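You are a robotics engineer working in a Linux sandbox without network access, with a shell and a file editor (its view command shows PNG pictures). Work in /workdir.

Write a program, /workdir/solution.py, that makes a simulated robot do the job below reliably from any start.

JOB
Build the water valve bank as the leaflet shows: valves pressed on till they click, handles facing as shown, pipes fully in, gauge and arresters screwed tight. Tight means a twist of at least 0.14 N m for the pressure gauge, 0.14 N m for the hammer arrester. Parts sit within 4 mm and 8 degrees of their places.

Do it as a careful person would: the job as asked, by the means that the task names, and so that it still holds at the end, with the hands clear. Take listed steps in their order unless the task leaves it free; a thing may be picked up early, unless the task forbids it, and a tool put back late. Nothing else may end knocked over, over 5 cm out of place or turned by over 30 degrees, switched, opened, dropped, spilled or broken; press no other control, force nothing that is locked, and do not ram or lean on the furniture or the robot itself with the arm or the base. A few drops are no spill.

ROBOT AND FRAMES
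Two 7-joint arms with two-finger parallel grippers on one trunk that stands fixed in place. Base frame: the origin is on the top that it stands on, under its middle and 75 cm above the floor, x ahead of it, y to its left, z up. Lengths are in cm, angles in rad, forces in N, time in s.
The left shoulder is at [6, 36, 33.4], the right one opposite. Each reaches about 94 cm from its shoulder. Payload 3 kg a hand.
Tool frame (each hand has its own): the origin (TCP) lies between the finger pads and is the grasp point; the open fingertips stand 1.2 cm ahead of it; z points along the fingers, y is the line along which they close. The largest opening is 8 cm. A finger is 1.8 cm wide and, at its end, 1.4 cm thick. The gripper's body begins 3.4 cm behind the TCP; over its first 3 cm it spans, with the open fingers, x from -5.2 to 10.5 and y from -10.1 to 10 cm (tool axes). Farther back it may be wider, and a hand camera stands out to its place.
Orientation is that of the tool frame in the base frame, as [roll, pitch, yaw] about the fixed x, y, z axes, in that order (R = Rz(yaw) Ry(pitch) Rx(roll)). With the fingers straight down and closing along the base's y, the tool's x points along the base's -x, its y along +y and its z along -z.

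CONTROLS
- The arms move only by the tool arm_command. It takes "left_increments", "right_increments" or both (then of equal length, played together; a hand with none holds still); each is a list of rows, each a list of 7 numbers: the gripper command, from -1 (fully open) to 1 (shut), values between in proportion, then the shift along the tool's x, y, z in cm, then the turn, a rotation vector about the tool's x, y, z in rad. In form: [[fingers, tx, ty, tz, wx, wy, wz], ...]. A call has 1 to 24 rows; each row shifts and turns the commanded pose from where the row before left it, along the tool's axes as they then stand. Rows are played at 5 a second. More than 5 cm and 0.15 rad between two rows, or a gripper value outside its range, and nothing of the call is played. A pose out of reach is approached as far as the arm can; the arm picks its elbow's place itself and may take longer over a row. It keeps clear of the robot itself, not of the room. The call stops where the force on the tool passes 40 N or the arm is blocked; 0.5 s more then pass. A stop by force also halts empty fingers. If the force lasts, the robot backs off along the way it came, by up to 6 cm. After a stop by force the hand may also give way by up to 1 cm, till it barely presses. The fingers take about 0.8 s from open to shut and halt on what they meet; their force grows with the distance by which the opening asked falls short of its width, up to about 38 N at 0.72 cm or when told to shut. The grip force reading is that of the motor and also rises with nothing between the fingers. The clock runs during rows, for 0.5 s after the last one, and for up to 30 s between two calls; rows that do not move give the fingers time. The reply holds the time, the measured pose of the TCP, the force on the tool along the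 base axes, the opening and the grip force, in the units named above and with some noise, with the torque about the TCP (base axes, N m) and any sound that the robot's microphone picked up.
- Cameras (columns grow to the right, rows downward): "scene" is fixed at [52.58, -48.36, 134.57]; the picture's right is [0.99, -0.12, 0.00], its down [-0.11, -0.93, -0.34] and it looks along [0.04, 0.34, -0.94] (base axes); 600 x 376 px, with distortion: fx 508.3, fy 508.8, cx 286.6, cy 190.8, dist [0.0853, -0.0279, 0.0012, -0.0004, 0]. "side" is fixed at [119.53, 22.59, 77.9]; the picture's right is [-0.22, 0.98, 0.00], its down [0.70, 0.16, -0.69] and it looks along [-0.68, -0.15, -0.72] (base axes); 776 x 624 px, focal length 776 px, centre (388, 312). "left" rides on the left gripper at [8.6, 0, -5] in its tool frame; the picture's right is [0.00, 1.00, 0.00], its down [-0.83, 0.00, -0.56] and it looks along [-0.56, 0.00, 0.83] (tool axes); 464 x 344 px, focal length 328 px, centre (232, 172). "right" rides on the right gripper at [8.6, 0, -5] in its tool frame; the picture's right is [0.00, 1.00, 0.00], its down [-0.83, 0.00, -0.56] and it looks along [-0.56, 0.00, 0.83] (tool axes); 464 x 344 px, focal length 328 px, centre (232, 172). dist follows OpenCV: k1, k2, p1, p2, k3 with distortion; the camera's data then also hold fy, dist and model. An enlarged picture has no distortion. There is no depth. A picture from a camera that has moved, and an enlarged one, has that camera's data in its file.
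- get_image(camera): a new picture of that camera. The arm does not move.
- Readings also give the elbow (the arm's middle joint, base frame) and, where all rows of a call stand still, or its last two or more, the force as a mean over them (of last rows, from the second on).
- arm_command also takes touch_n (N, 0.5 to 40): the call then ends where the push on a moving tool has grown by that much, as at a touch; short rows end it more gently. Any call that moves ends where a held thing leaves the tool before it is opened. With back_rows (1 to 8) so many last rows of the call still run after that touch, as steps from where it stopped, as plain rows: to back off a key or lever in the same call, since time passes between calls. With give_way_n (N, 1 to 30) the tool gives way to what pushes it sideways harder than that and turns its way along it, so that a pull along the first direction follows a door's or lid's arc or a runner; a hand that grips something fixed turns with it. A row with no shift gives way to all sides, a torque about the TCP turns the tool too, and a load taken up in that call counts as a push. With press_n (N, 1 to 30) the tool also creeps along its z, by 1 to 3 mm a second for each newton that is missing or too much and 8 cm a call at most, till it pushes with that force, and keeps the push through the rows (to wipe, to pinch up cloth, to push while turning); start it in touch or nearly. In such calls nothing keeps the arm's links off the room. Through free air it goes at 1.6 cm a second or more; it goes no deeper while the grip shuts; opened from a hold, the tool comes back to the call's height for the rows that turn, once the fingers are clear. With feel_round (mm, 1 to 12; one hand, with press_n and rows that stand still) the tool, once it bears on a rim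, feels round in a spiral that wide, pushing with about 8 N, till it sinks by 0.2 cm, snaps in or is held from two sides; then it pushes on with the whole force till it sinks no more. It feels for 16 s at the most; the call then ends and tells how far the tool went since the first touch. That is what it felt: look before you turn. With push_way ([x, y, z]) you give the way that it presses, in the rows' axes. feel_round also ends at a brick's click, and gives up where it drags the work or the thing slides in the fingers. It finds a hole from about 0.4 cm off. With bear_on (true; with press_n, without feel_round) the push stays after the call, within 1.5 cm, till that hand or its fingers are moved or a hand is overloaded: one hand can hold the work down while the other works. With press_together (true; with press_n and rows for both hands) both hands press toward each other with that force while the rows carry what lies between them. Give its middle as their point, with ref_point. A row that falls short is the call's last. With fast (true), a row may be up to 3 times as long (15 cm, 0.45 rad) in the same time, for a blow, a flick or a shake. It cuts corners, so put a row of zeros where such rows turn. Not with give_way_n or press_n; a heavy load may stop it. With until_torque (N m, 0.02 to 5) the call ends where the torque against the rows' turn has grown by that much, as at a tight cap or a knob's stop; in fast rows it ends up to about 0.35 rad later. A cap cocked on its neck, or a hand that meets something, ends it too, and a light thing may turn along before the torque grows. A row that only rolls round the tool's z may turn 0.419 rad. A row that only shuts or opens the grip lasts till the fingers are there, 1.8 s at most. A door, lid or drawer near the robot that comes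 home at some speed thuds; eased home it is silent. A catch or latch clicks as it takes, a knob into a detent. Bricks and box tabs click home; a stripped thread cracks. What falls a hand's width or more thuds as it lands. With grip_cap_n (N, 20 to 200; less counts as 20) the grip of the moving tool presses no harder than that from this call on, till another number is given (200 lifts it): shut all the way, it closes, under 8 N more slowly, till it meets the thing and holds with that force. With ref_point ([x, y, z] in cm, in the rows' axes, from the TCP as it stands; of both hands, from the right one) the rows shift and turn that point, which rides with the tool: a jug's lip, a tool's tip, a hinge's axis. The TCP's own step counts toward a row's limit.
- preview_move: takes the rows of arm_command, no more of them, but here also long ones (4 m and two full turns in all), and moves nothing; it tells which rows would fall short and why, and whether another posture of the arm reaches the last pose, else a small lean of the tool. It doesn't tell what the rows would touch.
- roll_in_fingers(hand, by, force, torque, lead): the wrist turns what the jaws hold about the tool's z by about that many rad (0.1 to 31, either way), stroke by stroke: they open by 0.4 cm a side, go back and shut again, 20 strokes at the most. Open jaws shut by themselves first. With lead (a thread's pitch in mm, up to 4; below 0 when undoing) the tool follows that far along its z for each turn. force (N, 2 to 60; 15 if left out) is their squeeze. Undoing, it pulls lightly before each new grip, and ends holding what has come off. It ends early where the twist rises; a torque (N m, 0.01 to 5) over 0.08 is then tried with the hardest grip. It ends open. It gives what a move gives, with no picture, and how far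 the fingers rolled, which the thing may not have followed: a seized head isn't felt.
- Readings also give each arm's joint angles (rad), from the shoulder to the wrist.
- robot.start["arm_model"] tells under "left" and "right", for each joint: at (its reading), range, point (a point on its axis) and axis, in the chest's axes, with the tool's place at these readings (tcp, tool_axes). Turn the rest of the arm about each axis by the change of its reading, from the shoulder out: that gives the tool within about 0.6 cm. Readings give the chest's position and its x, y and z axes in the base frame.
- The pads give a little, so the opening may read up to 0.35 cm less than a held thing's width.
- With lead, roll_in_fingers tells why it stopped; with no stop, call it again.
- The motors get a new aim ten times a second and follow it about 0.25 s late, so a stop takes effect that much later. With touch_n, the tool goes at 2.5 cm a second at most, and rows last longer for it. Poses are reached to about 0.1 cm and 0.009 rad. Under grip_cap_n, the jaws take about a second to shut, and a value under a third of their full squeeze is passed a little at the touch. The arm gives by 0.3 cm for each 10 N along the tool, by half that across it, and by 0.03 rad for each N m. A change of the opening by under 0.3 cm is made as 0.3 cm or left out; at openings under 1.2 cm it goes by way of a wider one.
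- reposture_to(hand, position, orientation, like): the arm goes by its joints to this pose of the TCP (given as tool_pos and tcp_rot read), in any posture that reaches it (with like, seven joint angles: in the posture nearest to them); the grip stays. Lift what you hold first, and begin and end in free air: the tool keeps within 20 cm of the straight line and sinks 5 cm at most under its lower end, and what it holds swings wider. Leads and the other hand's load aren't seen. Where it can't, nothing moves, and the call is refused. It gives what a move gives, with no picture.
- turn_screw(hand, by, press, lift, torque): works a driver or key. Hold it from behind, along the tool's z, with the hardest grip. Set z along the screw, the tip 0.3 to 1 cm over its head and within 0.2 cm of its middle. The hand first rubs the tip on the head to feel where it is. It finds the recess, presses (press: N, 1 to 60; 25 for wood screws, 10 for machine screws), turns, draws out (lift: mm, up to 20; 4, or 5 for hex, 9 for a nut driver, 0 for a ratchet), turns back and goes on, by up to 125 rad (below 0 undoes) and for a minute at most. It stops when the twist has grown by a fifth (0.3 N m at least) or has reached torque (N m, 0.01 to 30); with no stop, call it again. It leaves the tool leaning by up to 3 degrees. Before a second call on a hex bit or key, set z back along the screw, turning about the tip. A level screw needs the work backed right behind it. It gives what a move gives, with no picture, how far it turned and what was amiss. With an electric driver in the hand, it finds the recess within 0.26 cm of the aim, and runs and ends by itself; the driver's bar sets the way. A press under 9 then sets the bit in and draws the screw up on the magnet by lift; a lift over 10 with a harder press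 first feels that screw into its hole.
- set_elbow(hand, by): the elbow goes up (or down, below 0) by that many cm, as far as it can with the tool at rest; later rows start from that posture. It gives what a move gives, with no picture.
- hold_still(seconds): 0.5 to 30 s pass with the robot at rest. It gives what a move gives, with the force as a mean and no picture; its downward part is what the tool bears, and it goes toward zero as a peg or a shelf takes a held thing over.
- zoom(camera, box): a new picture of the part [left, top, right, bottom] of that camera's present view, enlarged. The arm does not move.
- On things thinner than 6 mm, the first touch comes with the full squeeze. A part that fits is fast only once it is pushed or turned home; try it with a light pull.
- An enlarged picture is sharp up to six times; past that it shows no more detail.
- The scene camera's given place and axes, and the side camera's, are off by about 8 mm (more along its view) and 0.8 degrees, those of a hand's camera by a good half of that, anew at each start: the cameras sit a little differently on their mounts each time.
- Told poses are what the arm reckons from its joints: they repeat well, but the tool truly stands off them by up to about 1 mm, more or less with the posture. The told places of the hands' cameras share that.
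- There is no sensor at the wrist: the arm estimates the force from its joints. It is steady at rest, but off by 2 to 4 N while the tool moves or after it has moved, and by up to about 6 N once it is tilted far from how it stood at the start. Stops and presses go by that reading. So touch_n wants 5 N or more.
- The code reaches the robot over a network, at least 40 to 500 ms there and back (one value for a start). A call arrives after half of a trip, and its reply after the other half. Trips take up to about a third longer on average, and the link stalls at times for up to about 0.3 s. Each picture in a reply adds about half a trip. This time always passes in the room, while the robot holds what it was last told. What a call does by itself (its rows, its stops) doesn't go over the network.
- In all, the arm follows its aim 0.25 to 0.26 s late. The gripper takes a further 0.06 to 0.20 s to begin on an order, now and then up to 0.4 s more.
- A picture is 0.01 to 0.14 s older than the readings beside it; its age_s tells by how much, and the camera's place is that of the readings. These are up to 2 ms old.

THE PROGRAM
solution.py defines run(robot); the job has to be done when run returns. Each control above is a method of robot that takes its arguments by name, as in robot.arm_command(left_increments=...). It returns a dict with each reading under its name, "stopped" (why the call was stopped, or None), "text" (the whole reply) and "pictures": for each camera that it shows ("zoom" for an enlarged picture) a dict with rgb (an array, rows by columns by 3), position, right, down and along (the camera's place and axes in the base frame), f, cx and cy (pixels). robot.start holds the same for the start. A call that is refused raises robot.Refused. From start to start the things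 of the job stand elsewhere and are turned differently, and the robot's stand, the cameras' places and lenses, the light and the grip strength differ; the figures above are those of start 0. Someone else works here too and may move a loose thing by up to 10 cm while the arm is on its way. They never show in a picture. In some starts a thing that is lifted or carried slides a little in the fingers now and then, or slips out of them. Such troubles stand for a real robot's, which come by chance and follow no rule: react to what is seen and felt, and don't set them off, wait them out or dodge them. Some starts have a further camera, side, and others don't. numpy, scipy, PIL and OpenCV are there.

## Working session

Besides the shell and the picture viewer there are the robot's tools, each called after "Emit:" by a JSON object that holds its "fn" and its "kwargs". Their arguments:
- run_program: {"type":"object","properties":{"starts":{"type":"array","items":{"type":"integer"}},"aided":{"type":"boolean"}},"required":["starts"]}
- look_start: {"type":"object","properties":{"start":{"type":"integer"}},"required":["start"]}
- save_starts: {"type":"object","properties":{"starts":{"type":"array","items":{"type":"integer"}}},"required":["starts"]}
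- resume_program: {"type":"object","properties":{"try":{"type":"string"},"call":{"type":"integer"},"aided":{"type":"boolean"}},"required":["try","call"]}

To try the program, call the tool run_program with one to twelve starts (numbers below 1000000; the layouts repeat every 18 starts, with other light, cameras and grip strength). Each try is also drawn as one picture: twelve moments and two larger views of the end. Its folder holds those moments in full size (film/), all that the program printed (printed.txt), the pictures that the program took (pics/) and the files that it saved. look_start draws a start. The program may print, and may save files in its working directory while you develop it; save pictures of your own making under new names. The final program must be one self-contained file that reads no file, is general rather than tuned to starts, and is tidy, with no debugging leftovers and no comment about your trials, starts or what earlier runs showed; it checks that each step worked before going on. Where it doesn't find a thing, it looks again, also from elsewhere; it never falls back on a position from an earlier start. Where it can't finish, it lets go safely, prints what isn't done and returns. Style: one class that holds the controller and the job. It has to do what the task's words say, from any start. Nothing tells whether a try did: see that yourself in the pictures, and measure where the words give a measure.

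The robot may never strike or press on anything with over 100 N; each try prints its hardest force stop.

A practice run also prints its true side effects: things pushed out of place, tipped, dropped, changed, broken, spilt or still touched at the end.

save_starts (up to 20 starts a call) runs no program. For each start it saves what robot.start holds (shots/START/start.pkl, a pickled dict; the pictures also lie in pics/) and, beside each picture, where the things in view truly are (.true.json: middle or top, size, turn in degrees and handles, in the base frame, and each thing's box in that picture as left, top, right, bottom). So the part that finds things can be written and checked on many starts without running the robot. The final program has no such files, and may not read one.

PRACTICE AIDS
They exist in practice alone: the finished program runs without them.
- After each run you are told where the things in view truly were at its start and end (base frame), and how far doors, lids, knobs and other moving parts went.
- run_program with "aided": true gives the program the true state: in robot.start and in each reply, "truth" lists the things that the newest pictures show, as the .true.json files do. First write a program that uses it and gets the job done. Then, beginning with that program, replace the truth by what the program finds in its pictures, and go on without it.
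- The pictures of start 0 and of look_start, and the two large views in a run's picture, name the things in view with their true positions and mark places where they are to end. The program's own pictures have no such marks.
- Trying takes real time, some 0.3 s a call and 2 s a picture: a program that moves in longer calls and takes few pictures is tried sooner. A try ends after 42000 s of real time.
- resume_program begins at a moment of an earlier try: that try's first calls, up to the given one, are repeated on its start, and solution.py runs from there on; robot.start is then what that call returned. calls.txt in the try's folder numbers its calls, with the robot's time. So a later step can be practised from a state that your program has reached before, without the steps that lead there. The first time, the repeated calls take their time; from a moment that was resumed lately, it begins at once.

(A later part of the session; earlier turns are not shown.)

```bash
cd /workdir && cat src/50_control.py src/70_handling.py
```

```text
# ---------------------------------------------------------------- the controller and the job

SEED_SPREAD = np.random.default_rng(0).normal(size=(32, 7)) * (1.0, 0.3, 0.4, 0.4, 0.8, 0.5, 1.6)
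PARKING = {hand: frame((36, side * 66, 40), axes_from(-Z, heading(-side * 2.2))) for hand, side in zip(HANDS, (1, -1))}

# A station: the x and y looked at, the distance, the side that the camera is on, and the tool's lean.
CALIBRATION_STATIONS = [(0, 0, 27, -QUARTER, 0), (-9, 0, 25, math.pi, 0.35), (8, 0, 27, QUARTER, 0),
                        (9, 0, 22, -2.4, 0), (-6, 0, 22, -0.8, 0), (0, 0, 30, 2.4, 0)]
SURVEY_STATIONS = [
    {"right": [(-24, 5, 37, -QUARTER, 0), (-10, 8, 35, -2.4, 0)],
     "left": [(28, 2, 33, math.pi, 0), (28, 1, 33, 1.9, 0), (-31, -2, 35, 0, 0), (-28, 4, 35, 2.4, 0.25)]},
    {"right": [(-33, 2, 30, -0.8, 0), (-10, 12, 30, -QUARTER, 0.2), (-8, -9, 32, -QUARTER, 0)],
     "left": [(34, 8, 30, 2.6, 0), (5, 0, 36, math.pi, 0.3), (-33, -7, 28, -0.8, 0.25), (-31, 12, 28, 0, 0.25)]},
    {"right": [(-15, -8, 34, math.pi, 0.2), (5, -5, 34, -2.2, 0.2)],
     "left": [(40, 15, 36, math.pi, 0), (10, 12, 32, -QUARTER, 0.2), (25, -5, 32, 2.6, 0.2), (-42, 2, 34, 0, 0)]}]
INSPECTION_STATIONS = [(-2, 2, 39, side, 0) for side in (-2.4, -QUARTER, -0.7)]
# Where hands may meet: a spot above the board and an extra height. Where a part may be put down.
MEETING_SPOTS = [((x, y, 0), height) for height in (0, 4, 9) for x, y in ((-24, 2), (-17, -1), (-30, 0))]
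MEETING_SPOTS += [((-8, y, 0), 15) for y in (0, -8)]
FREE_SPOTS = [*itertools.product((-36, -32.6, -29, -25.8, -22), (-2.7, 5.2, 12)), *((x, 13) for x in range(-16, 38, 4))]


class ValveBankJob:
    """Steps that fail raise RuntimeError; `build` catches it, makes things safe and tries again."""

    def __init__(self, robot):
        self.robot = robot
        self.reading = dict(robot.start)
        chest = frame(robot.start["chest position"], np.array(robot.start["chest axes"]).T)
        self.arms = {hand: arm_chain(robot.start["arm_model"][hand], chest) for hand in HANDS}
        self.fingers = {hand: -1.0 for hand in HANDS}
        self.held = {}
        self.mounts = {camera: body([], gain=np.ones(3, np.float32), aligned=False) for camera in robot.start["pictures"]}
        self.first_pictures = robot.start["pictures"]
        self.fixed_cameras = [camera for camera in self.first_pictures if camera not in HANDS]
        self.table, self.stand = body(TABLE), body([MAST] + [arm.pedestal for arm in self.arms.values()])
        self.bank, self.board, self.rack, self.leaflet = body([]), body([]), body([]), body([])
        self.unseen, self.grounds = body(UNSEEN_TABLE), (self.board, self.bank)
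        self.loose, self.mounted = [], []
        self.parked = {hand: [] for hand in HANDS}  # each arm's links as they stand while it waits
        self.snags = []  # plans to take a part that came to nothing

    # ------------------------------------------------------------ readings and moves

    def call(self, control, **arguments):
        try:
            reply = getattr(self.robot, control)(**arguments)
        except self.robot.Refused as refusal:
            raise RuntimeError(f"{control} was refused ({refusal})") from None
        self.reading.update(reply)
        sounds = " ".join(line for line in reply["text"].splitlines() if line.startswith("heard"))
        for hand, hold in self.held.items():
            hold.part.pose = self.tool(hand) @ hold.grip
            if "snap" in sounds or "click" in sounds:
                hold.part.clicked = True
        return reply

    def tool(self, hand):
        axes = Rotation.from_euler("xyz", self.reading[hand + "_tcp_rot"]).as_matrix()
        return frame(self.reading[hand + "_tool_pos"], axes)

    def joints(self, hand):
        return np.array(self.reading[hand + "_joint angles"])

    def width(self, hand):
        return self.reading[hand + "_width"]

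    def play(self, hand, rows, **options):
        for first in range(0, len(rows), 24):
            reply = self.call("arm_command", **{hand + "_increments": rows[first:first + 24]}, **options)
            if reply["stopped"]:
                break
        return reply

    def stay(self, hand, count, **options):
        return self.play(hand, [[self.fingers[hand]] + [0.0] * 6] * count, **options)

    def open_to(self, hand, width):
        self.fingers[hand] = 1 - width / 4
        self.stay(hand, 1)

    def slide(self, hand, goal, stride=3.0, **options):
        """A straight move that may end early; returns why it did."""
        return self.play(hand, rows_between(self.tool(hand), goal, self.fingers[hand], stride), **options)["stopped"]

    def move(self, hand, goal, stride=3.0, **options):
        """A straight move that has to arrive; a second go takes up what the arm had given under a load."""
        for _ in range(2):
            stopped = self.slide(hand, goal, stride, **options)
            distance, angle = gap(self.tool(hand), goal)
            if stopped or distance < 0.25 or np.linalg.norm(self.reading[hand + "_force"]) > 8:
                break
        if "leant on" in self.reading["text"]:
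            raise RuntimeError(f"the {hand} arm has met something")
        if distance > 0.6 or angle > 0.05:
            raise RuntimeError(f"the {hand} hand did not arrive ({stopped or 'it fell short'})")

    # ------------------------------------------------------------ planning clear of things

    def link_bodies(self, hand, posture):
        motions = link_motions(self.arms[hand], posture)[0]
        return [body(shape, motions[k]) for k, shape in self.arms[hand].links.items()]

    def arm_bodies(self, hand, posture, width):
        return self.link_bodies(hand, posture) + hand_bodies(tool_poses(self.arms[hand], posture)[0], width)

    def things(self, *left_out):
        return [self.table, self.stand, self.rack, self.unseen] + self.scenery(*left_out)

    def scenery(self, *left_out):
        return without([self.bank, self.board, self.leaflet] + self.loose + self.mounted, *left_out)

    def obstacles(self, hand):
        other = OTHER[hand]
        load = [self.held[other].part] if other in self.held else []
        return self.things() + self.arm_bodies(other, self.joints(other), self.width(other)) + load

    def link_points(self, hand, postures):
        arm = self.arms[hand]
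        motions = link_motions(arm, postures)
        return np.vstack([apply(motions[:, k], points).reshape(-1, 3) for k, points in arm.skins.items()])

    def posture_for(self, hand, poses, obstacles):
        """The easiest posture at the first pose from which straight moves lead through the others.

        Returns it with its cost, or None. Passing close to the leaflet costs extra, as its place is less sure.
        """
        arm, obstacles, options = self.arms[hand], obstacles + self.parked[OTHER[hand]], []
        found = reaching(arm, poses[-1], np.vstack([self.joints(hand), (arm.low + arm.high) / 2 + SEED_SPREAD]), 0.6)
        costs = strain(arm, found).sum(1) + 0.03 * np.abs(found - self.joints(hand)).max(1)
        for k in sorted(np.unique(costs.round(1), return_index=True)[1], key=costs.__getitem__):
            chain = [found[k:k + 1]]
            for pose in poses[-2::-1]:
                chain.append(reaching(arm, pose, chain[-1]) if len(chain[-1]) else chain[-1])
            if costs[k] < 2 and len(chain[-1]) and clearance(points := self.link_points(hand, np.vstack(chain)), obstacles, 2) > 1.5:
                closeness = 4.5 - clearance(points, [self.leaflet], 4.5)
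                options.append((chain[-1][0], strain(arm, np.vstack(chain)).sum(1).max() + 1.5 * closeness))
                if not closeness:
                    break
        return min(options, key=lambda option: option[1], default=None)

    def route(self, hand, end):
        """Postures from the present one to `end`, with free joint moves between them.

        Where it can, the way leads high enough to clear even parts that stand where none are known.
        """
        arm, start, obstacles = self.arms[hand], self.joints(hand), self.obstacles(hand)
        cushion = [body(UNSEEN_PARTS, self.board.pose)] if self.board.shape else []
        carried = [PALM_POINTS, finger_points(self.width(hand))[::3]]
        if hand in self.held:
            carried.append(apply(self.held[hand].grip, self.held[hand].part.kind.skin.points[::3]))
        carried, known = np.vstack(carried), {}

        def room(a, b):
            key = (a.tobytes(), b.tobytes())
            if key not in known:
                steps = np.linspace(a, b, 1 + math.ceil(np.abs(b - a) @ (20, 20, 12, 14, 6, 6, 4)))
                points = np.vstack([self.link_points(hand, steps), *apply(tool_poses(arm, steps), carried)])
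                known[key] = clearance(points, obstacles, 2.5), clearance(points, cushion, 1.0)
            return known[key]

        def lifted(posture):
            pose = tool_poses(arm, posture)[0]
            inward = unit((arm.points[0] - pose[:3, 3]) * (1, 1, 0)) * (np.linalg.norm(pose[:2, 3] - arm.points[0, :2]) > 65)
            return [posture] + [above for height in (7, 15, 25)
                                for above in reaching(arm, frame(height * (Z + 0.3 * inward)) @ pose, posture)]

        def length(way):
            return sum(1 + np.abs(b - a).max() for a, b in zip(way, way[1:]) if a is not b)

        routes = sorted(([start, a, b, end] for a, b in itertools.product(lifted(start), lifted(end))), key=length)
        middles = np.clip((start + end) / 2 + 0.4 * SEED_SPREAD - (0, 0.3, 0, 0, 0, 0, 0), arm.low + 0.15, arm.high - 0.15)
        routes += [[start, a, middle, b, end] for middle in middles for _, a, b, _ in routes[len(routes) // 2::4]]
        needed = min(room(start, start)[0], room(end, end)[0]) - 0.4
        for cushioned, way in itertools.product((True, False), routes):
            legs = list(zip(way, way[1:]))
            if (not cushioned or all(room(*leg)[1] > 0.5 for leg in legs[1:-1])) and all(room(*leg)[0] > needed for leg in legs):
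                return [start] + [b for a, b in legs if a is not b]
        raise RuntimeError(f"no free way for the {hand} arm")

    def swing(self, hand, start, end, pose=None):
        """A move by the joints, split where it would curve too far; rows stand in if it is refused."""
        poses = tool_poses(self.arms[hand], np.linspace(start, end, 9))
        path = poses[:, :3, 3]
        curve = np.linalg.norm(path - np.linspace(path[0], path[-1], 9), axis=1).max()
        if curve > 14 or path[:, 2].min() < min(path[0, 2], path[-1, 2]) - 3:
            self.swing(hand, start, (start + end) / 2)
            self.swing(hand, (start + end) / 2, end, pose)
            return
        pose = poses[-1] if pose is None else pose
        try:
            stopped = self.call("reposture_to", hand=hand, position=pose[:3, 3].tolist(), like=end.tolist(),
                                orientation=Rotation.from_matrix(pose[:3, :3]).as_euler("xyz").tolist())["stopped"]
        except RuntimeError:
            chain = [self.tool(hand), *poses[1:-1], pose]
            rows = [row for a, b in zip(chain, chain[1:]) for row in rows_between(a, b, self.fingers[hand], 4.0)]
            stopped = self.play(hand, rows)["stopped"]
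        if stopped or gap(self.tool(hand), pose)[0] > 1.5:
            raise RuntimeError(f"the {hand} arm did not get through ({stopped or 'out of reach'})")

    def travel(self, hand, *poses):
        """Goes through free air to the first pose, in a posture that also suits the others."""
        plan = self.posture_for(hand, poses, self.obstacles(hand))
        if plan is None:
            raise RuntimeError(f"the {hand} arm cannot reach there")
        way = self.route(hand, plan[0])
        for start, end in zip(way, way[1:]):
            self.swing(hand, start, end, poses[0] if end is way[-1] else None)

    def park(self, hand):
        if gap(self.tool(hand), PARKING[hand])[0] > 2:
            self.travel(hand, PARKING[hand])
            self.parked[hand] = self.link_bodies(hand, self.joints(hand))


    # ------------------------------------------------------------ choosing how to hold a part

    def placing(self, hand, grip, kind, place):
        """The best tool pose that puts a part so held at the place, with its cost; or None."""
        things, options = self.things(), []
        for spin in [0] if kind.handle else around(12):
            tool = place @ turned(spin * Z) @ inverse(grip)
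            room = hand_room([tool, raised(tool, 3)], 2 * kind.girth + 1.2, things, 1.2)
            if room > 0.3 and (posture := self.posture_for(hand, [raised(tool, 12), raised(tool, 5), tool], things)):
                options.append((posture[1] + 1.2 - room, tool))
        return min(options, key=lambda option: option[0], default=None)

    def grasp_options(self, parts, uses):
        """Free ways to take the parts from above, roughly cheapest first, with the least cost still to come."""
        options, things = [], self.things()
        for thing in parts:
            squares = np.array([grasp.pose for grasp in thing.kind.grasps])
            for flip, (skew, penalty) in itertools.product(thing.kind.flips, SKEWS):
                tools = thing.pose @ flip @ squares @ skew
                options += [(grasp.cost + penalty + 2.5 * math.acos(-max(tool[2, 2], -1)), thing, flip, grasp, skew, tool)
                            for k in np.flatnonzero(tools[:, 2, 2] < -0.55)
                            for grasp, tool in [(thing.kind.grasps[k], tools[k])]
                            if grasp.use in uses and not (penalty and grasp.use == MOUNT)]
        options.sort(key=lambda option: option[0])
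        for first in range(0, len(options), 100):
            batch = options[first:first + 100]
            tools, widths = np.array([option[5] for option in batch]), np.array([option[3].width for option in batch])
            plays = [(widths + play, grasp_rooms(tools, widths + play, things), penalty) for play, penalty in ((1.6, 0), (0.9, 0.6))]
            for k, (cost, thing, flip, grasp, skew, tool) in enumerate(batch):
                extra, opening = min((penalty + 2 * max(0.5 - rooms[k], 0) if rooms[k] > 0.12 else math.inf, openings[k])
                                     for openings, rooms, penalty in plays)
                if extra < math.inf and hand_room([flip @ grasp.pose], grasp.width + 0.4, [body(thing.shape)], 0.1) > 0.03:
                    yield cost, SimpleNamespace(cost=cost + extra, part=thing, flip=flip, grasp=grasp, skew=skew,
                                                tool=tool, opening=opening)

    def plan_pick(self, parts, seat=None, uses=(MOUNT, PASS, SHIFT)):
        """The cheapest free and reachable way to take one of the parts, for that seat or just away."""
        things, best, reaches, placings = self.things(), None, {}, {}
        for least, plan in self.grasp_options(parts, uses):
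            if best and least + 0.15 > best.cost:
                break
            for hand in HANDS if not best or plan.cost + 0.15 < best.cost else ():
                way = [backed(plan.tool, 16), backed(plan.tool, 7), plan.tool]
                region = hand, id(plan.part), (5 * plan.tool[:3, ::2][:, :2]).round().astype(int).tobytes()
                if plan.cost + reaches.get(region, 0) + 0.15 > (best.cost if best else 1e9):
                    continue
                posture = self.posture_for(hand, way, things)
                reaches[region] = posture[1] if posture else math.inf
                total = plan.cost + reaches[region]
                for snag in self.snags:
                    distance, angle = gap(plan.tool, snag.tool)
                    total += 0.8 * (distance < 1.5 and angle < 0.3) + 0.4 * (distance < 4 and snag.hand == hand) * (1 + (angle < 0.8))
                if posture and seat and plan.grasp.use == MOUNT:
                    key = hand, seat.kind.handle and id(plan.grasp)
                    if key not in placings:
                        placings[key] = self.placing(hand, inverse(plan.grasp.pose), seat.kind, self.bank.pose @ seat.pose)
                    total += 0.3 * placings[key][0] if placings[key] else math.inf
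                if total < (best.cost if best else math.inf):
                    best = SimpleNamespace(**{**vars(plan), "hand": hand, "cost": total})
        return best

    def plan_meeting(self, giver, seat):
        """Where the other hand can take the part over by its top; the hands lean toward each other."""
        taker, hold, things, options = OTHER[giver], self.held[giver], self.things(), []
        kind = hold.part.kind
        giving = hand_bodies(np.eye(4), hold.width) + hand_bodies(np.eye(4), hold.width + 1.6)
        mounting = [grasp for grasp in kind.grasps if grasp.use == MOUNT]
        for flip, grasp in itertools.product(kind.flips, mounting):
            relative = hold.grip @ flip @ grasp.pose
            room = hand_room([backed(relative, distance) for distance in (0, 3, 7)], grasp.width + 1.4, giving, 1.0)
            if room > 0.15:
                options.append((grasp.cost - room, flip, grasp, relative))
        toward = math.atan2(*(self.arms[taker].points[0] - self.arms[giver].points[0])[1::-1])
        best = None
        for cost, flip, grasp, relative in sorted(options, key=lambda option: option[0])[:10]:
            if best and cost + 0.6 > best.cost:
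                break
            placing = self.placing(taker, inverse(grasp.pose), kind, self.bank.pose @ seat.pose)
            meeting = frame(relative[:3, 3] / 2, axes_from(Z + relative[:3, 2] - 0.05 * X, Z - relative[:3, 2]))
            for (spot, height), swing, roll in itertools.product(MEETING_SPOTS, (0, -0.4, 0.4), (0, -0.4, 0.4)):
                total = cost + 0.3 * placing[0] + 0.05 * height + 0.2 * abs(roll) if placing else math.inf
                if total + 0.6 > (best.cost if best else 1e9):
                    continue
                axes = axes_from(-Z, heading(toward + swing)) @ rot(roll * X)
                offer = frame(apply(self.board.pose, spot) + (12 + height) * Z, axes) @ inverse(meeting)
                take = offer @ relative
                if hand_room([offer, take], 6, things, 3) < 2.2:
                    continue
                first = self.posture_for(giver, [offer, backed(offer, 12)], things)
                if first:
                    arm = self.arm_bodies(giver, first[0], hold.width)
                    second = self.posture_for(taker, [backed(take, 18), backed(take, 7), take], things + arm)
                    if second and total + first[1] + second[1] < (best.cost if best else math.inf):
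                        best = SimpleNamespace(cost=total + first[1] + second[1], offer=offer, flip=flip, grasp=grasp)
        return best

    # ------------------------------------------------------------ taking, passing and putting down

    def shut_on(self, hand, thing, grasp):
        self.fingers[hand] = 1.0
        self.stay(hand, 1, grip_cap_n=200)
        if abs(self.width(hand) - grasp.width) > 0.55:
            self.open_to(hand, min(grasp.width + 1.6, 8))
            raise RuntimeError(f"the {hand} hand missed the {thing.kind.name}")
        met, closing = inverse(thing.pose) @ self.tool(hand), grasp.pose[:3, 1]
        centred = met[:3, 3] + closing * (closing @ (grasp.pose[:3, 3] - met[:3, 3]))
        grip = inverse(frame(centred, np.roll(axes_from(closing, met[:3, 2]), -1, axis=1)))
        self.held[hand] = SimpleNamespace(part=thing, grip=grip, taken=grip, width=self.width(hand), lay=thing.pose)

    def let_go(self, hand, play=1.2):
        self.open_to(hand, min(self.held.pop(hand).width + play, 8))

    def approach(self, plan):
        self.park(OTHER[plan.hand])
        self.travel(plan.hand, backed(plan.tool, 16), backed(plan.tool, 7), plan.tool)
        self.open_to(plan.hand, plan.opening)

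    def pick(self, plan):
        """Closes in on a part, looking twice on the way; returns False if things are not as planned."""
        hand, thing = plan.hand, plan.part
        self.snags.append(plan)
        self.approach(plan)
        for distance in (7, 2.5):
            view = self.look(hand)
            present = self.glance(view, thing)
            if present and distance == 7 and thing.kind.handle and not upright(thing):
                if wrong_way_up(thing, self.enlarge(hand, view, middle_of(thing), 7.5), self.scenery(thing)):
                    thing.pose = thing.pose @ end_over_end(thing.kind.length)
            tool = thing.pose @ plan.flip @ plan.grasp.pose @ plan.skew
            shift, turn = gap(tool, plan.tool)
            room = grasp_rooms(tool[None], np.array([plan.opening]), self.things())[0]
            if not present or shift > 1.5 or turn > 0.3 or room < -0.03:
                self.slide(hand, backed(plan.tool, 16))
                return False
            self.move(hand, backed(tool, distance), **({"touch_n": 10} if distance < 7 else {}))
        self.move(hand, tool, 0.5, touch_n=10)
        thing.pose = thing.pose @ plan.flip
        self.shut_on(hand, thing, plan.grasp)
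        self.snags.pop()
        self.loose = without(self.loose, thing)
        self.move(hand, raised(self.tool(hand), 3), 1.0)
        self.slide(hand, raised(self.tool(hand), 10))
        self.check_hold(hand)
        return True

    def hand_over(self, giver, meeting):
        taker, hold = OTHER[giver], self.held[giver]
        self.travel(giver, meeting.offer, backed(meeting.offer, 12))
        self.check_hold(giver)
        take = hold.part.pose @ meeting.flip @ meeting.grasp.pose
        self.open_to(taker, meeting.grasp.width + 1.4)
        self.travel(taker, backed(take, 18), backed(take, 7), take)
        self.move(taker, backed(take, 6))
        self.check_hold(giver)
        thing = body(hold.part.shape, hold.part.pose @ meeting.flip, kind=hold.part.kind)
        free = part_freedom(thing, 0.12, 0.01, None, thing.kind.middle)
        fit(thing, [self.look(taker)], self.scenery(), [free], (0.5, 0.25, 0.12))
        take = thing.pose @ meeting.grasp.pose
        if hand_room([take], self.width(taker), hand_bodies(self.tool(giver), hold.width), 1) < 0:
            raise RuntimeError(f"the {thing.kind.name} has slid too far to be passed on")
        self.move(taker, backed(take, 2.5), 1.5)
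        self.move(taker, take, 0.5, touch_n=10)
        self.shut_on(taker, thing, meeting.grasp)
        self.let_go(giver, 1.6)
        self.move(giver, backed(self.tool(giver), 12), 2.0)
        self.check_hold(taker)
        self.park(giver)

    def put_down(self, hand):
        """Sets the part on a free spot of the board: upright if the hold allows, else as it lay."""
        hold, things, options = self.held[hand], self.things(), []
        kind = hold.part.kind
        rest = kind.rests[0].pose if hold.grip[2, 2] < -0.7 else frame(axes=hold.lay[:3, :3])
        rest = frame(-apply(rest, kind.middle) * (1, 1, 0) - apply(rest, corners_of(kind.shape))[:, 2].min() * Z) @ rest
        for spot, spin in itertools.product(FREE_SPOTS, around(8)):
            place = self.board.pose @ frame((*spot, BOARD_TOP), rot(spin * Z)) @ rest
            tool = place @ inverse(hold.grip)
            room = min(clearance(apply(place, kind.skin.points), without(things, self.table, self.board), 3),
                       hand_room([tool, backed(tool, 5)], hold.width + 1.2, without(things, self.table, self.board), 3))
            if room > 0.8:
                reach = np.linalg.norm(tool[:2, 3] - self.arms[hand].points[0, :2])
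                options.append((0.03 * abs(reach - 48) + 0.02 * gap(place, hold.part.pose)[0] - room, tool, place))
        best = (math.inf, None, None)
        for cost, tool, place in sorted(options, key=lambda option: option[0]):
            if cost + 0.3 < best[0] and (posture := self.posture_for(hand, [raised(tool, 13), tool], things)):
                best = min(best, (cost + 2 * posture[1], tool, place), key=lambda option: option[0])
        _, tool, place = best
        if tool is None:
            raise RuntimeError(f"there is no free spot for the {kind.name}")
        self.travel(hand, raised(tool, 13), tool)
        self.move(hand, raised(tool, 2), touch_n=10)
        self.slide(hand, raised(tool, -1.0), 0.2, touch_n=6)
        self.let_go(hand)
        self.loose.append(body(kind.shape, place, kind=kind, match=1.0))
        self.withdraw(hand)

    def withdraw(self, hand):
        self.slide(hand, backed(self.tool(hand), 4), 1.5)
        self.slide(hand, raised(self.tool(hand), 9))

    def fetch(self, seat):
        """Ends with a hand holding a part for the seat by its top, along its axis; returns that hand."""
        for _ in range(8):
            wanted = [thing for thing in self.loose if thing.kind is seat.kind]
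            in_the_way = [other for other in without(self.loose, *wanted)
                          if any(np.linalg.norm(middle_of(other) - middle_of(thing)) < 8 for thing in wanted)]
            plan = self.plan_pick(wanted, seat) or self.plan_pick(in_the_way)
            if plan is None:
                break
            if not self.pick(plan):
                continue
            if plan.part.kind is seat.kind and plan.grasp.use == MOUNT:
                return plan.hand
            if plan.part.kind is seat.kind and plan.grasp.use == PASS and (meeting := self.plan_meeting(plan.hand, seat)):
                self.hand_over(plan.hand, meeting)
                return OTHER[plan.hand]
            self.put_down(plan.hand)
        raise RuntimeError(f"no {seat.kind.name} could be taken")
```

```bash
cd /workdir && cat src/60_looking.py src/80_joining.py
```

```text
    # ------------------------------------------------------------ looking

    def look(self, camera, box=None):
        if camera in HANDS and box is None:
            picture = self.call("get_image", camera=camera)["pictures"][camera]
        else:
            height, width = self.first_pictures[camera]["rgb"].shape[:2]
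            picture = self.call("zoom", camera=camera, box=box or [0, 0, width, height])["pictures"]["zoom"]
        screens = [self.stand, self.rack]
        for hand in HANDS:
            screens += hand_bodies(self.tool(hand), self.width(hand), hand != camera)
            screens += self.link_bodies(hand, self.joints(hand)) if hand != camera else []
        return view_of(picture, self.mounts[camera], screens)

    def enlarge(self, camera, whole, target, height):
        """A new view of that many cm around a target in the camera's whole view."""
        half = whole.size / 2 * min(height * scale_at(whole, target) / whole.size[1], 1)
        centre = np.clip(project(whole, target), half, whole.size - half)
        return self.look(camera, np.clip([centre - half, centre + half], 0, whole.size).ravel().tolist())

    def tile(self, camera, x):
        """An enlarged view from a fixed camera of the board around that x."""
        whole = view_of(self.first_pictures[camera], self.mounts[camera])
        return self.enlarge(camera, whole, apply(self.board.pose, (x, 3, 3)), 48)

    def peer(self, hand, station):
        """A view from a station, which is given in the board's frame; None if the hand cannot get there."""
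        x, y, distance, side, lean = station
        pose = self.board.pose @ looking_at((x, y, 3), distance, side, lean)
        if hand_room([pose], self.width(hand), self.obstacles(hand), 3) < 2:
            return None
        try:
            self.travel(hand, pose)
        except RuntimeError:
            return None
        return self.look(hand)

    def put_board(self, pose):
        """At the start the manifold lies in the middle of the board, and so tells where that is."""
        for thing in (self.bank, self.board, self.rack, self.unseen):
            thing.pose = pose

    def find_bank(self):
        def views():
            yield from (self.look(camera) for camera in self.fixed_cameras)
            for hand, side in zip(HANDS, (1, -1)):
                self.travel(hand, looking_at((55, side * 10, 0), 55, math.pi, 0))
                yield self.look(hand)
                self.park(hand)

        pose = next((pose for view in views() if (pose := manifold_in(view)) is not None), None)
        if pose is None:
            raise RuntimeError("the manifold was not found")
        self.bank.shape, self.board.shape, self.rack.shape = MANIFOLD.shape, BOARD, RACK
        self.unseen.shape = UNSEEN_PARTS
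        self.put_board(pose)

    def align_fixed_cameras(self):
        """Corrects their places by the bank, and finds the leaflet with them."""
        sightings = []
        for camera in self.fixed_cameras:
            mount = self.mounts[camera]
            mount.pose = np.eye(4)
            mount.aligned = fit(self.bank, [self.tile(camera, 0)], [], [freedom(mount, 0.9, 0.015)],
                                (4, 3, 2, 1, 0.5, 0.25)) > 0.6
            if mount.aligned:
                mount.gain = mount.gain * balance([self.look(camera)], self.board, [self.bank])
            else:
                mount.pose = np.eye(4)
            sightings.append(leaflet_in(self.look(camera), self.board))
        clarity, pose = max(sightings, key=lambda sighting: sighting[0])
        self.leaflet.shape, self.leaflet.pose = (LEAFLET, pose) if clarity > 0.07 else (BEHIND_BOARD, self.board.pose)

    def calibrate(self):
        """Finds where each hand's camera truly sits, and with them where the bank is."""
        views = []
        for hand in ("right", "left"):
            self.align_fixed_cameras()
            own = []
            for station in CALIBRATION_STATIONS:
                if len(own) < 4 and (view := self.peer(hand, station)):
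                    if not views + own and (pose := manifold_in(view)) is not None:
                        self.put_board(pose)
                    own.append(view)
            self.park(hand)
            views += own
            free = [level_freedom(self.bank)] + [freedom(self.mounts[name], (0.4, 0.4, 0.9), 0.01) for name in HANDS]
            fit(self.bank, views, [], free, (1.5, 1.0, 0.6))
            free += [freedom(view.station, 0.05, 0.001) for view in views]
            if len(own) < 2 or fit(self.bank, views, [], free, (0.4, 0.2, 0.12)) < 0.6:
                raise RuntimeError(f"the {hand} hand's camera could not be calibrated")
            self.put_board(self.bank.pose)
            self.mounts[hand].gain = balance(own, self.board, [self.bank])
        self.align_fixed_cameras()

    def needed(self, kind):
        """How many parts of the kind should be lying about."""
        taken = self.mounted + [hold.part for hold in self.held.values()]
        return sum(seat.kind is kind for seat in STEPS) - sum(thing.kind is kind for thing in taken)

    def missing(self):
        sure = [thing.kind for thing in self.loose if thing.match > 0.7]
        return [kind for kind in KINDS if sum(other is kind for other in sure) < self.needed(kind)]

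    def search(self, views):
        """Checks the known loose parts against the views, and seeks the missing ones in them."""
        for thing in list(self.loose):
            others = self.scenery(thing)
            if any(in_sight(view, thing, others) > 0.8 for view in views):
                trial = confirmed(thing, views, self.grounds, others)
                self.loose = without(self.loose, thing) + [trial] * int(trial.match > 0.55)
        for usual in (True, True, False):
            for thing in new_parts(views, self.missing(), usual, self.grounds, self.scenery()):
                if any(thing.kind is kind for kind in self.missing()):
                    self.loose.append(thing)

    def survey(self, kinds):
        """Looks the board over, from further stations as long as any part of these kinds is missing."""
        self.unseen.shape = UNSEEN_PARTS
        for hand in HANDS:
            self.park(hand)
        cameras = [camera for camera in self.fixed_cameras if self.mounts[camera].aligned]
        for camera in cameras:
            if self.follow_bank(self.tile(camera, 0)) is not None:
                break
        for stations in SURVEY_STATIONS:
            views = [self.tile(camera, x) for camera in cameras for x in (-30, -8, 29)]
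            for hand, own in stations.items():
                views = [view for station in own if (view := self.peer(hand, station))] + views
                self.park(hand)
            self.search(views)
            if len(without(kinds, *self.missing())) == len(kinds):
                break
        self.unseen.shape = []

    def glance(self, view, target):
        """Brings what a hand's view shows up to date; returns whether the target is still there."""
        for thing in list(self.loose):
            others, trial = self.scenery(thing), copy_of(thing)
            if thing is target or (in_sight(view, thing, others) > 0.8
                                   and settle(copy_of(thing), [view], self.grounds, others, (0.3, 0.15)) < 0.6):
                trial.match = settle(trial, [view], self.grounds, others)
                if trial.match < (0.5 if thing is target else 0.35):
                    self.loose = without(self.loose, thing)
                elif thing is target or gap(trial.pose, thing.pose)[0] > 0.7:
                    bed(trial, [view], self.grounds, others)
                    thing.pose = trial.pose
        kinds = [kind for kind in KINDS if self.needed(kind)]
        self.loose += [thing for thing in new_parts([view], kinds, True, self.grounds, self.scenery()) if thing.match > 0.68]
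        return any(thing is target for thing in self.loose)

    def holds(self, hand):
        return abs(self.width(hand) - self.held[hand].width) < 0.55

    def check_hold(self, hand):
        """Measures how the part sits in the fingers: as it was taken, unless the view shows that it slid."""
        hold, view, tool = self.held[hand], self.look(hand), self.tool(hand)
        pads = tool[:3, ::2]
        downward = frame(axes=np.roll(axes_from(tool[:3, 1], -pads @ pads[2] + 0.01 * tool[:3, 2]), -1, axis=1))
        others = self.scenery(hold.part)

        def trial(drop, shift, slack, spans):
            thing = body(hold.part.shape, frame(drop * downward[:3, 2]) @ tool @ hold.taken, kind=hold.part.kind)
            turn = slack * (0.006 + 0.01 * Y + 0.03 * thing.kind.handle * np.abs(thing.pose[:3, 2] @ downward[:3, :3]))
            thing.match = fit(thing, [view], others, [part_freedom(thing, shift, turn, downward, inverse(hold.taken)[:3, 3])], spans)
            thing.merit = thing.match + pinned(thing, view, others, downward[:3, 2])
            return thing

        best = steady = trial(0, (0.1, 0.1, 0.1), 1, (0.3, 0.15, 0.1))
        for drop in (0, 0.8, 1.6, 2.4):
            if best.merit < 1.8:
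                slid = trial(drop, (0.13, 0.1, 2.5), 1 + hold.part.kind.handle, (0.8, 0.4, 0.2, 0.12, 0.1))
                best = slid if slid.merit > max(best.merit, steady.merit + 0.2) else best
        if not self.holds(hand) or best.match < 0.4:
            raise RuntimeError(f"the {hold.part.kind.name} is not in the {hand} hand as it should be")
        hold.part.pose, hold.grip = best.pose, inverse(tool) @ best.pose
        if best is not steady:
            hold.taken = hold.grip
        return view

    def follow_bank(self, view, *left_out):
        """The manifold lies loose, so it is found anew; returns its pose as this very view shows it, or None."""
        shape = sum((moved(thing.shape, thing.place) for thing in without(self.mounted, *left_out)), self.bank.shape)
        in_the_way = self.loose + list(left_out)

        def trial(pose, slack, spans):
            built = body(shape, pose)
            free = freedom(built, (slack, slack, 0.12), (0.002, 0.002, slack / 25))
            built.match = fit(built, [view], in_the_way, [free], spans)
            return built

        best = trial(self.bank.pose, 0.2, (0.4, 0.2, 0.12))
        if best.match < 0.8:
            far = trial(self.bank.pose, 1.5, (1.5, 1.0, 0.6, 0.3, 0.2, 0.12))
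            best = far if far.match > best.match + 0.04 else best
        if best.match < 0.5 and (pose := manifold_in(view)) is not None:
            best = max(best, trial(pose, 1.0, (0.6, 0.3, 0.2, 0.12)), key=lambda built: built.match)
        if best.match < 0.45:
            return None
        self.bank.pose = frame(best.pose[:3, 3] * (1, 1, 0), axes_from(Z, best.pose[:3, 0]))
        for thing in without(self.mounted, *(hold.part for hold in self.held.values())):
            thing.pose = self.bank.pose @ thing.place
        return best.pose

    def seat_in(self, view, seat, thing):
        """The seat's pose as this very view shows it, which takes out the errors of arm and camera."""
        pose = self.follow_bank(view, thing)
        if pose is None:
            raise RuntimeError("the manifold is not where it was")
        return frame(apply(pose, seat.pose[:3, 3]), (self.bank.pose @ seat.pose)[:3, :3])

    def aligned(self, views, *left_out):
        """Those of the views that show the manifold, corrected so that they agree on where it is."""
        seen = [(view, pose) for view in views if (pose := self.follow_bank(view, *left_out)) is not None]
        if not seen:
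            raise RuntimeError("the manifold is not where it was")
        for view, pose in seen:
            view.station.pose = inverse(camera_pose(view)) @ self.bank.pose @ inverse(pose) @ camera_pose(view)
        return [view for view, _ in seen]

    def check_seat(self, views, thing):
        """Measures how far a mounted part stands above its place, and how far it is turned from it."""
        def trial(spin):
            other = body(thing.shape, self.bank.pose @ thing.place @ turned(spin * Z), kind=thing.kind)
            free = part_freedom(other, (0.05, 0.05, 1.0), (0.005, 0.005, 0.3), None, (0, 0, 0))
            other.match = fit(other, views, self.scenery(thing), [free], (1.5, 0.8, 0.4, 0.2, 0.12))
            return other

        best = trial(0)
        if thing.kind.handle and best.match < 0.75:
            spun = max(map(trial, around(8)[1:]), key=lambda other: other.match)
            best = spun if spun.match > best.match + 0.1 else best
        if best.match < 0.45:
            self.mounted = without(self.mounted, thing)
            raise RuntimeError(f"the {thing.seat.name} did not stay on its seat")
        offset = inverse(self.bank.pose @ thing.seat.pose) @ best.pose
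        height, spin = offset[2, 3], rotvec(offset)[2]
        thing.place = raised(thing.seat.pose, height * (height > 0.3)) @ turned(spin * Z)
        thing.pose = self.bank.pose @ thing.place
        return height, abs(spin)

    def inspect(self):
        """Looks the mounted parts over; one that has moved on its seat since is due again."""
        self.park("left")
        views = self.aligned([view for station in INSPECTION_STATIONS if (view := self.peer("right", station))])
        for thing in self.mounted:
            clear = [view for view in views if in_sight(view, thing, self.scenery(thing)) > 0.6]
            if len(clear) > 1 and thing.doubts < 2:
                height, spin = self.check_seat(clear, thing)
                if height > (0.4 if thing.kind.handle else 1.0) or spin > 0.105:
                    thing.right, thing.doubts = False, thing.doubts + 1

    # ------------------------------------------------------------ joining

    def aim(self, hand, seat):
        """Looks at the held part and its seat; returns the tool pose that would seat it."""
        hold = self.held[hand]
        place = self.seat_in(self.check_hold(hand), seat, hold.part)
        if not seat.kind.handle:
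            place[:3, :3] = axes_from(Z, hold.part.pose[:3, 0])
        return place @ inverse(hold.grip)

    def push(self, hand, force, **options):
        """Presses straight down for a while; returns how far the hand sank."""
        before = self.tool(hand)
        self.stay(hand, 8, press_n=force, push_way=(-before[2, :3]).tolist(), **options)
        return before[2, 3] - self.tool(hand)[2, 3]

    def set_on(self, hand, seat):
        """Brings the held part down till it has entered its mate, and counts it as mounted."""
        kind, place, thing = seat.kind, self.bank.pose @ seat.pose, self.held[hand].part
        thing.clicked = False
        placing = self.placing(hand, self.held[hand].grip, kind, place)
        if placing is None:
            raise RuntimeError(f"the {kind.name} cannot be seated the way it is held")
        top = max([11.0] + [other.pose[2, 3] + other.kind.length for other in self.mounted])
        self.travel(hand, raised(placing[1], top + 3 - place[2, 3]), raised(placing[1], 5), placing[1])
        goal = self.aim(hand, seat)
        self.move(hand, raised(goal, self.tool(hand)[2, 3] - goal[2, 3]))
        self.move(hand, raised(goal, kind.entry + 3), touch_n=10)

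        def entered(goal):
            return self.tool(hand)[2, 3] - goal[2, 3] < min(kind.entry - 0.35, 1.2)

        for attempt, aside in enumerate((0, 0, 0.25, -0.25, 0.5, -0.5)):
            for height in (1.2, 0.4):
                goal = self.aim(hand, seat) @ frame(aside * X)
                self.move(hand, raised(goal, kind.entry + height), 1.0, touch_n=10)
            self.slide(hand, goal, 0.25, touch_n=6)
            feeling = {"feel_round": 2} if attempt and not entered(goal) else {}
            self.push(hand, 8 if kind.threaded else 28 if attempt else 24, **feeling)
            if entered(goal) and entered(self.aim(hand, seat)):
                thing.seat, thing.place, thing.right, thing.doubts = seat, seat.pose, False, 0
                self.mounted.append(thing)
                return
            self.push(hand, 4)
            self.move(hand, raised(self.tool(hand), 1.5), 0.5)
        raise RuntimeError(f"the {kind.name} did not go onto its mate")

    def press(self, hand):
        """Presses till the held part sinks no more; returns whether it came to a stop."""
        firm = any(self.push(hand, 30) < 0.03 for _ in range(6))
        self.push(hand, 5)
        return firm

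    def draw_off(self, hand):
        """Pulls lightly at a held part that is mounted; returns whether it came off."""
        thing = self.held[hand].part
        clear = raised(self.tool(hand), thing.kind.entry + 1)
        if all(self.slide(hand, clear, 0.5, touch_n=10) for _ in range(2)):
            return False
        self.mounted = without(self.mounted, thing)
        self.slide(hand, raised(clear, 9))
        self.check_hold(hand)
        return True

    def catches(self, hand):
        """Whether the held valve clicks home. One that stays silent is tried with a pull."""
        valve = self.held[hand].part
        if not valve.clicked:
            self.press(hand)
        return valve.clicked or not self.draw_off(hand)

    def turn_over(self, hand, seat):
        """Passes a valve that is held by its foot to the other hand, and returns that hand."""
        hold = self.held[hand]
        flip = end_over_end(seat.kind.length)
        hold.part.pose, hold.grip, hold.taken, hold.lay = hold.part.pose @ flip, hold.grip @ flip, hold.taken @ flip, hold.part.pose @ flip
        if (meeting := self.plan_meeting(hand, seat)) is None:
            raise RuntimeError(f"the {seat.kind.name} cannot be turned over the way it is held")
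        self.hand_over(hand, meeting)
        return OTHER[hand]

    def press_home(self, hand, seat):
        """Presses the part home, squares its handle and lets go; returns whether it is firm."""
        firm = self.press(hand)
        for _ in range(3 if seat.kind.handle else 0):
            tool, goal = self.tool(hand), self.aim(hand, seat)
            spin = rotvec(goal[:3, :3] @ tool[:3, :3].T)[2]
            if abs(spin) < 0.03:
                break
            axis = frame(self.held[hand].part.pose[:3, 3])
            self.slide(hand, axis @ turned(spin * Z) @ inverse(axis) @ tool)
        self.let_go(hand)
        return firm

    def screw_tight(self, hand, seat):
        """Runs the part down its thread, then twists on till the fingers slip; returns whether it is tight."""
        width, tool = self.held[hand].width, self.tool(hand)
        centre = self.held[hand].part.pose[:2, 3]
        self.let_go(hand)
        self.slide(hand, frame((*centre, tool[2, 3]), axes_from(-Z, tool[:3, 0])))
        for _ in range(6):
            text = self.call("roll_in_fingers", hand=hand, by=6.28, force=15, torque=0.2, lead=2.0)["text"]
            if "rose" in text or "nothing" in text:
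                break
        self.fingers[hand] = 1.0
        self.stay(hand, 1, grip_cap_n=20 if width > 4 else 200)
        self.play(hand, [[1.0, 0, 0, 0, 0, 0, 0.05]] * 9)
        twist = self.stay(hand, 3)[hand + "_wrist_torque"][2]
        self.open_to(hand, width + 1.2)
        return twist - self.stay(hand, 3)[hand + "_wrist_torque"][2] > 1.4 * TIGHT

    def secure(self, hand):
        """Fastens a held part that has entered its mate, lets go and looks whether it is right."""
        thing = self.held[hand].part
        fast = self.screw_tight(hand, thing.seat) if thing.kind.threaded else self.press_home(hand, thing.seat)
        self.move(hand, backed(self.tool(hand), 6), 2.0)
        height, spin = self.check_seat(self.aligned([self.look(hand)], thing), thing)
        thing.right = fast and height < 0.3 and spin < 0.07
        self.slide(hand, raised(self.tool(hand), 7))

    def grip_again(self, thing):
        """Takes a mounted part by its top once more, after pulling any pipes in the way; returns the hand."""
        while (plan := self.plan_pick([thing], uses=[MOUNT])) is None:
            pipes = [other for other in self.mounted if other.seat.pose[2, 3] > thing.seat.pose[2, 3]
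                     and gap(other.pose, thing.pose)[0] < 13]
            if not pipes:
                raise RuntimeError(f"the {thing.seat.name} cannot be gripped again")
            self.pull_out(min(pipes, key=lambda pipe: gap(pipe.pose, thing.pose)[0]))
        hand = plan.hand
        self.approach(plan)
        self.move(hand, backed(plan.tool, 7), touch_n=10)
        self.check_seat(self.aligned([self.look(hand)], thing), thing)
        tool = thing.pose @ plan.grasp.pose
        self.move(hand, backed(tool, 3), touch_n=10)
        self.move(hand, tool, 0.5, touch_n=10)
        self.shut_on(hand, thing, plan.grasp)
        return hand

    def pull_out(self, pipe):
        hand = self.grip_again(pipe)
        pipe.right = False
        if not self.draw_off(hand):
            raise RuntimeError(f"the {pipe.seat.name} does not come out again")
        self.put_down(hand)

    # ------------------------------------------------------------ the job

    def recover(self):
        """Puts down whatever is still held and gets both hands clear."""
        for hand in HANDS:
            if hand in self.held and (not self.holds(hand) or len(self.held) > 1 or not without([self.held[hand].part], *self.mounted)):
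                self.let_go(hand)
        for hand in sorted(HANDS, key=lambda hand: hand in self.held):
            if gap(self.tool(hand), PARKING[hand])[0] > 2:
                self.withdraw(hand)
            if hand in self.held:
                self.put_down(hand)
            self.park(hand)

    def retire(self):
        """Leaves the hands empty and clear, whatever has gone wrong before."""
        for _ in range(3):
            try:
                return self.recover()
            except RuntimeError as trouble:
                print(f"Clearing the hands: {trouble}")
        for hand in list(self.held):
            self.slide(hand, raised(self.tool(hand), -30), 0.5, touch_n=6)
            self.let_go(hand)
            self.withdraw(hand)

    def undone(self):
        return without(STEPS, *(thing.seat for thing in self.mounted if thing.right))

    def mount(self, seat):
        """Gets a part onto the seat and fast, or fastens again the one that is there."""
        thing = next((thing for thing in self.mounted if thing.seat is seat), None)
        if thing is None:
            hand = self.fetch(seat)
            self.set_on(hand, seat)
        else:
            hand = self.grip_again(thing)
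        for _ in range(3):
            if not seat.kind.handle or self.catches(hand):
                return self.secure(hand)
            hand = self.turn_over(hand, seat)
            self.set_on(hand, seat)
        raise RuntimeError(f"the {seat.kind.name} does not click either way up")

    def build(self):
        """Works through the leaflet, mending what goes wrong on the way."""
        tries, troubled = Counter(), False
        while self.undone():
            seat = self.undone()[0]
            tries[seat.name] += 1
            if tries[seat.name] > 8:
                raise RuntimeError(f"the {seat.name} could not be mounted")
            try:
                if troubled:
                    self.recover()
                    self.survey([seat.kind])
                    troubled = False
                self.mount(seat)
                if not seat.kind.threaded and not any(other.kind is seat.kind for other in self.undone()):
                    self.inspect()
            except RuntimeError as trouble:
                print(f"{seat.name}: {trouble}")
                troubled = True

    def begin(self):
        for hand in HANDS:
            self.slide(hand, raised(self.tool(hand), 8))
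            self.park(hand)
        self.find_bank()
        self.calibrate()
        self.survey(KINDS)

    def work(self):
        try:
            self.begin()
            self.build()
        except RuntimeError as trouble:
            print(f"Stopped: {trouble}")
        self.retire()
        print("Not done: " + ", ".join(seat.name for seat in self.undone()) if self.undone() else "The valve bank is built.")


def run(robot):
    ValveBankJob(robot).work()
```

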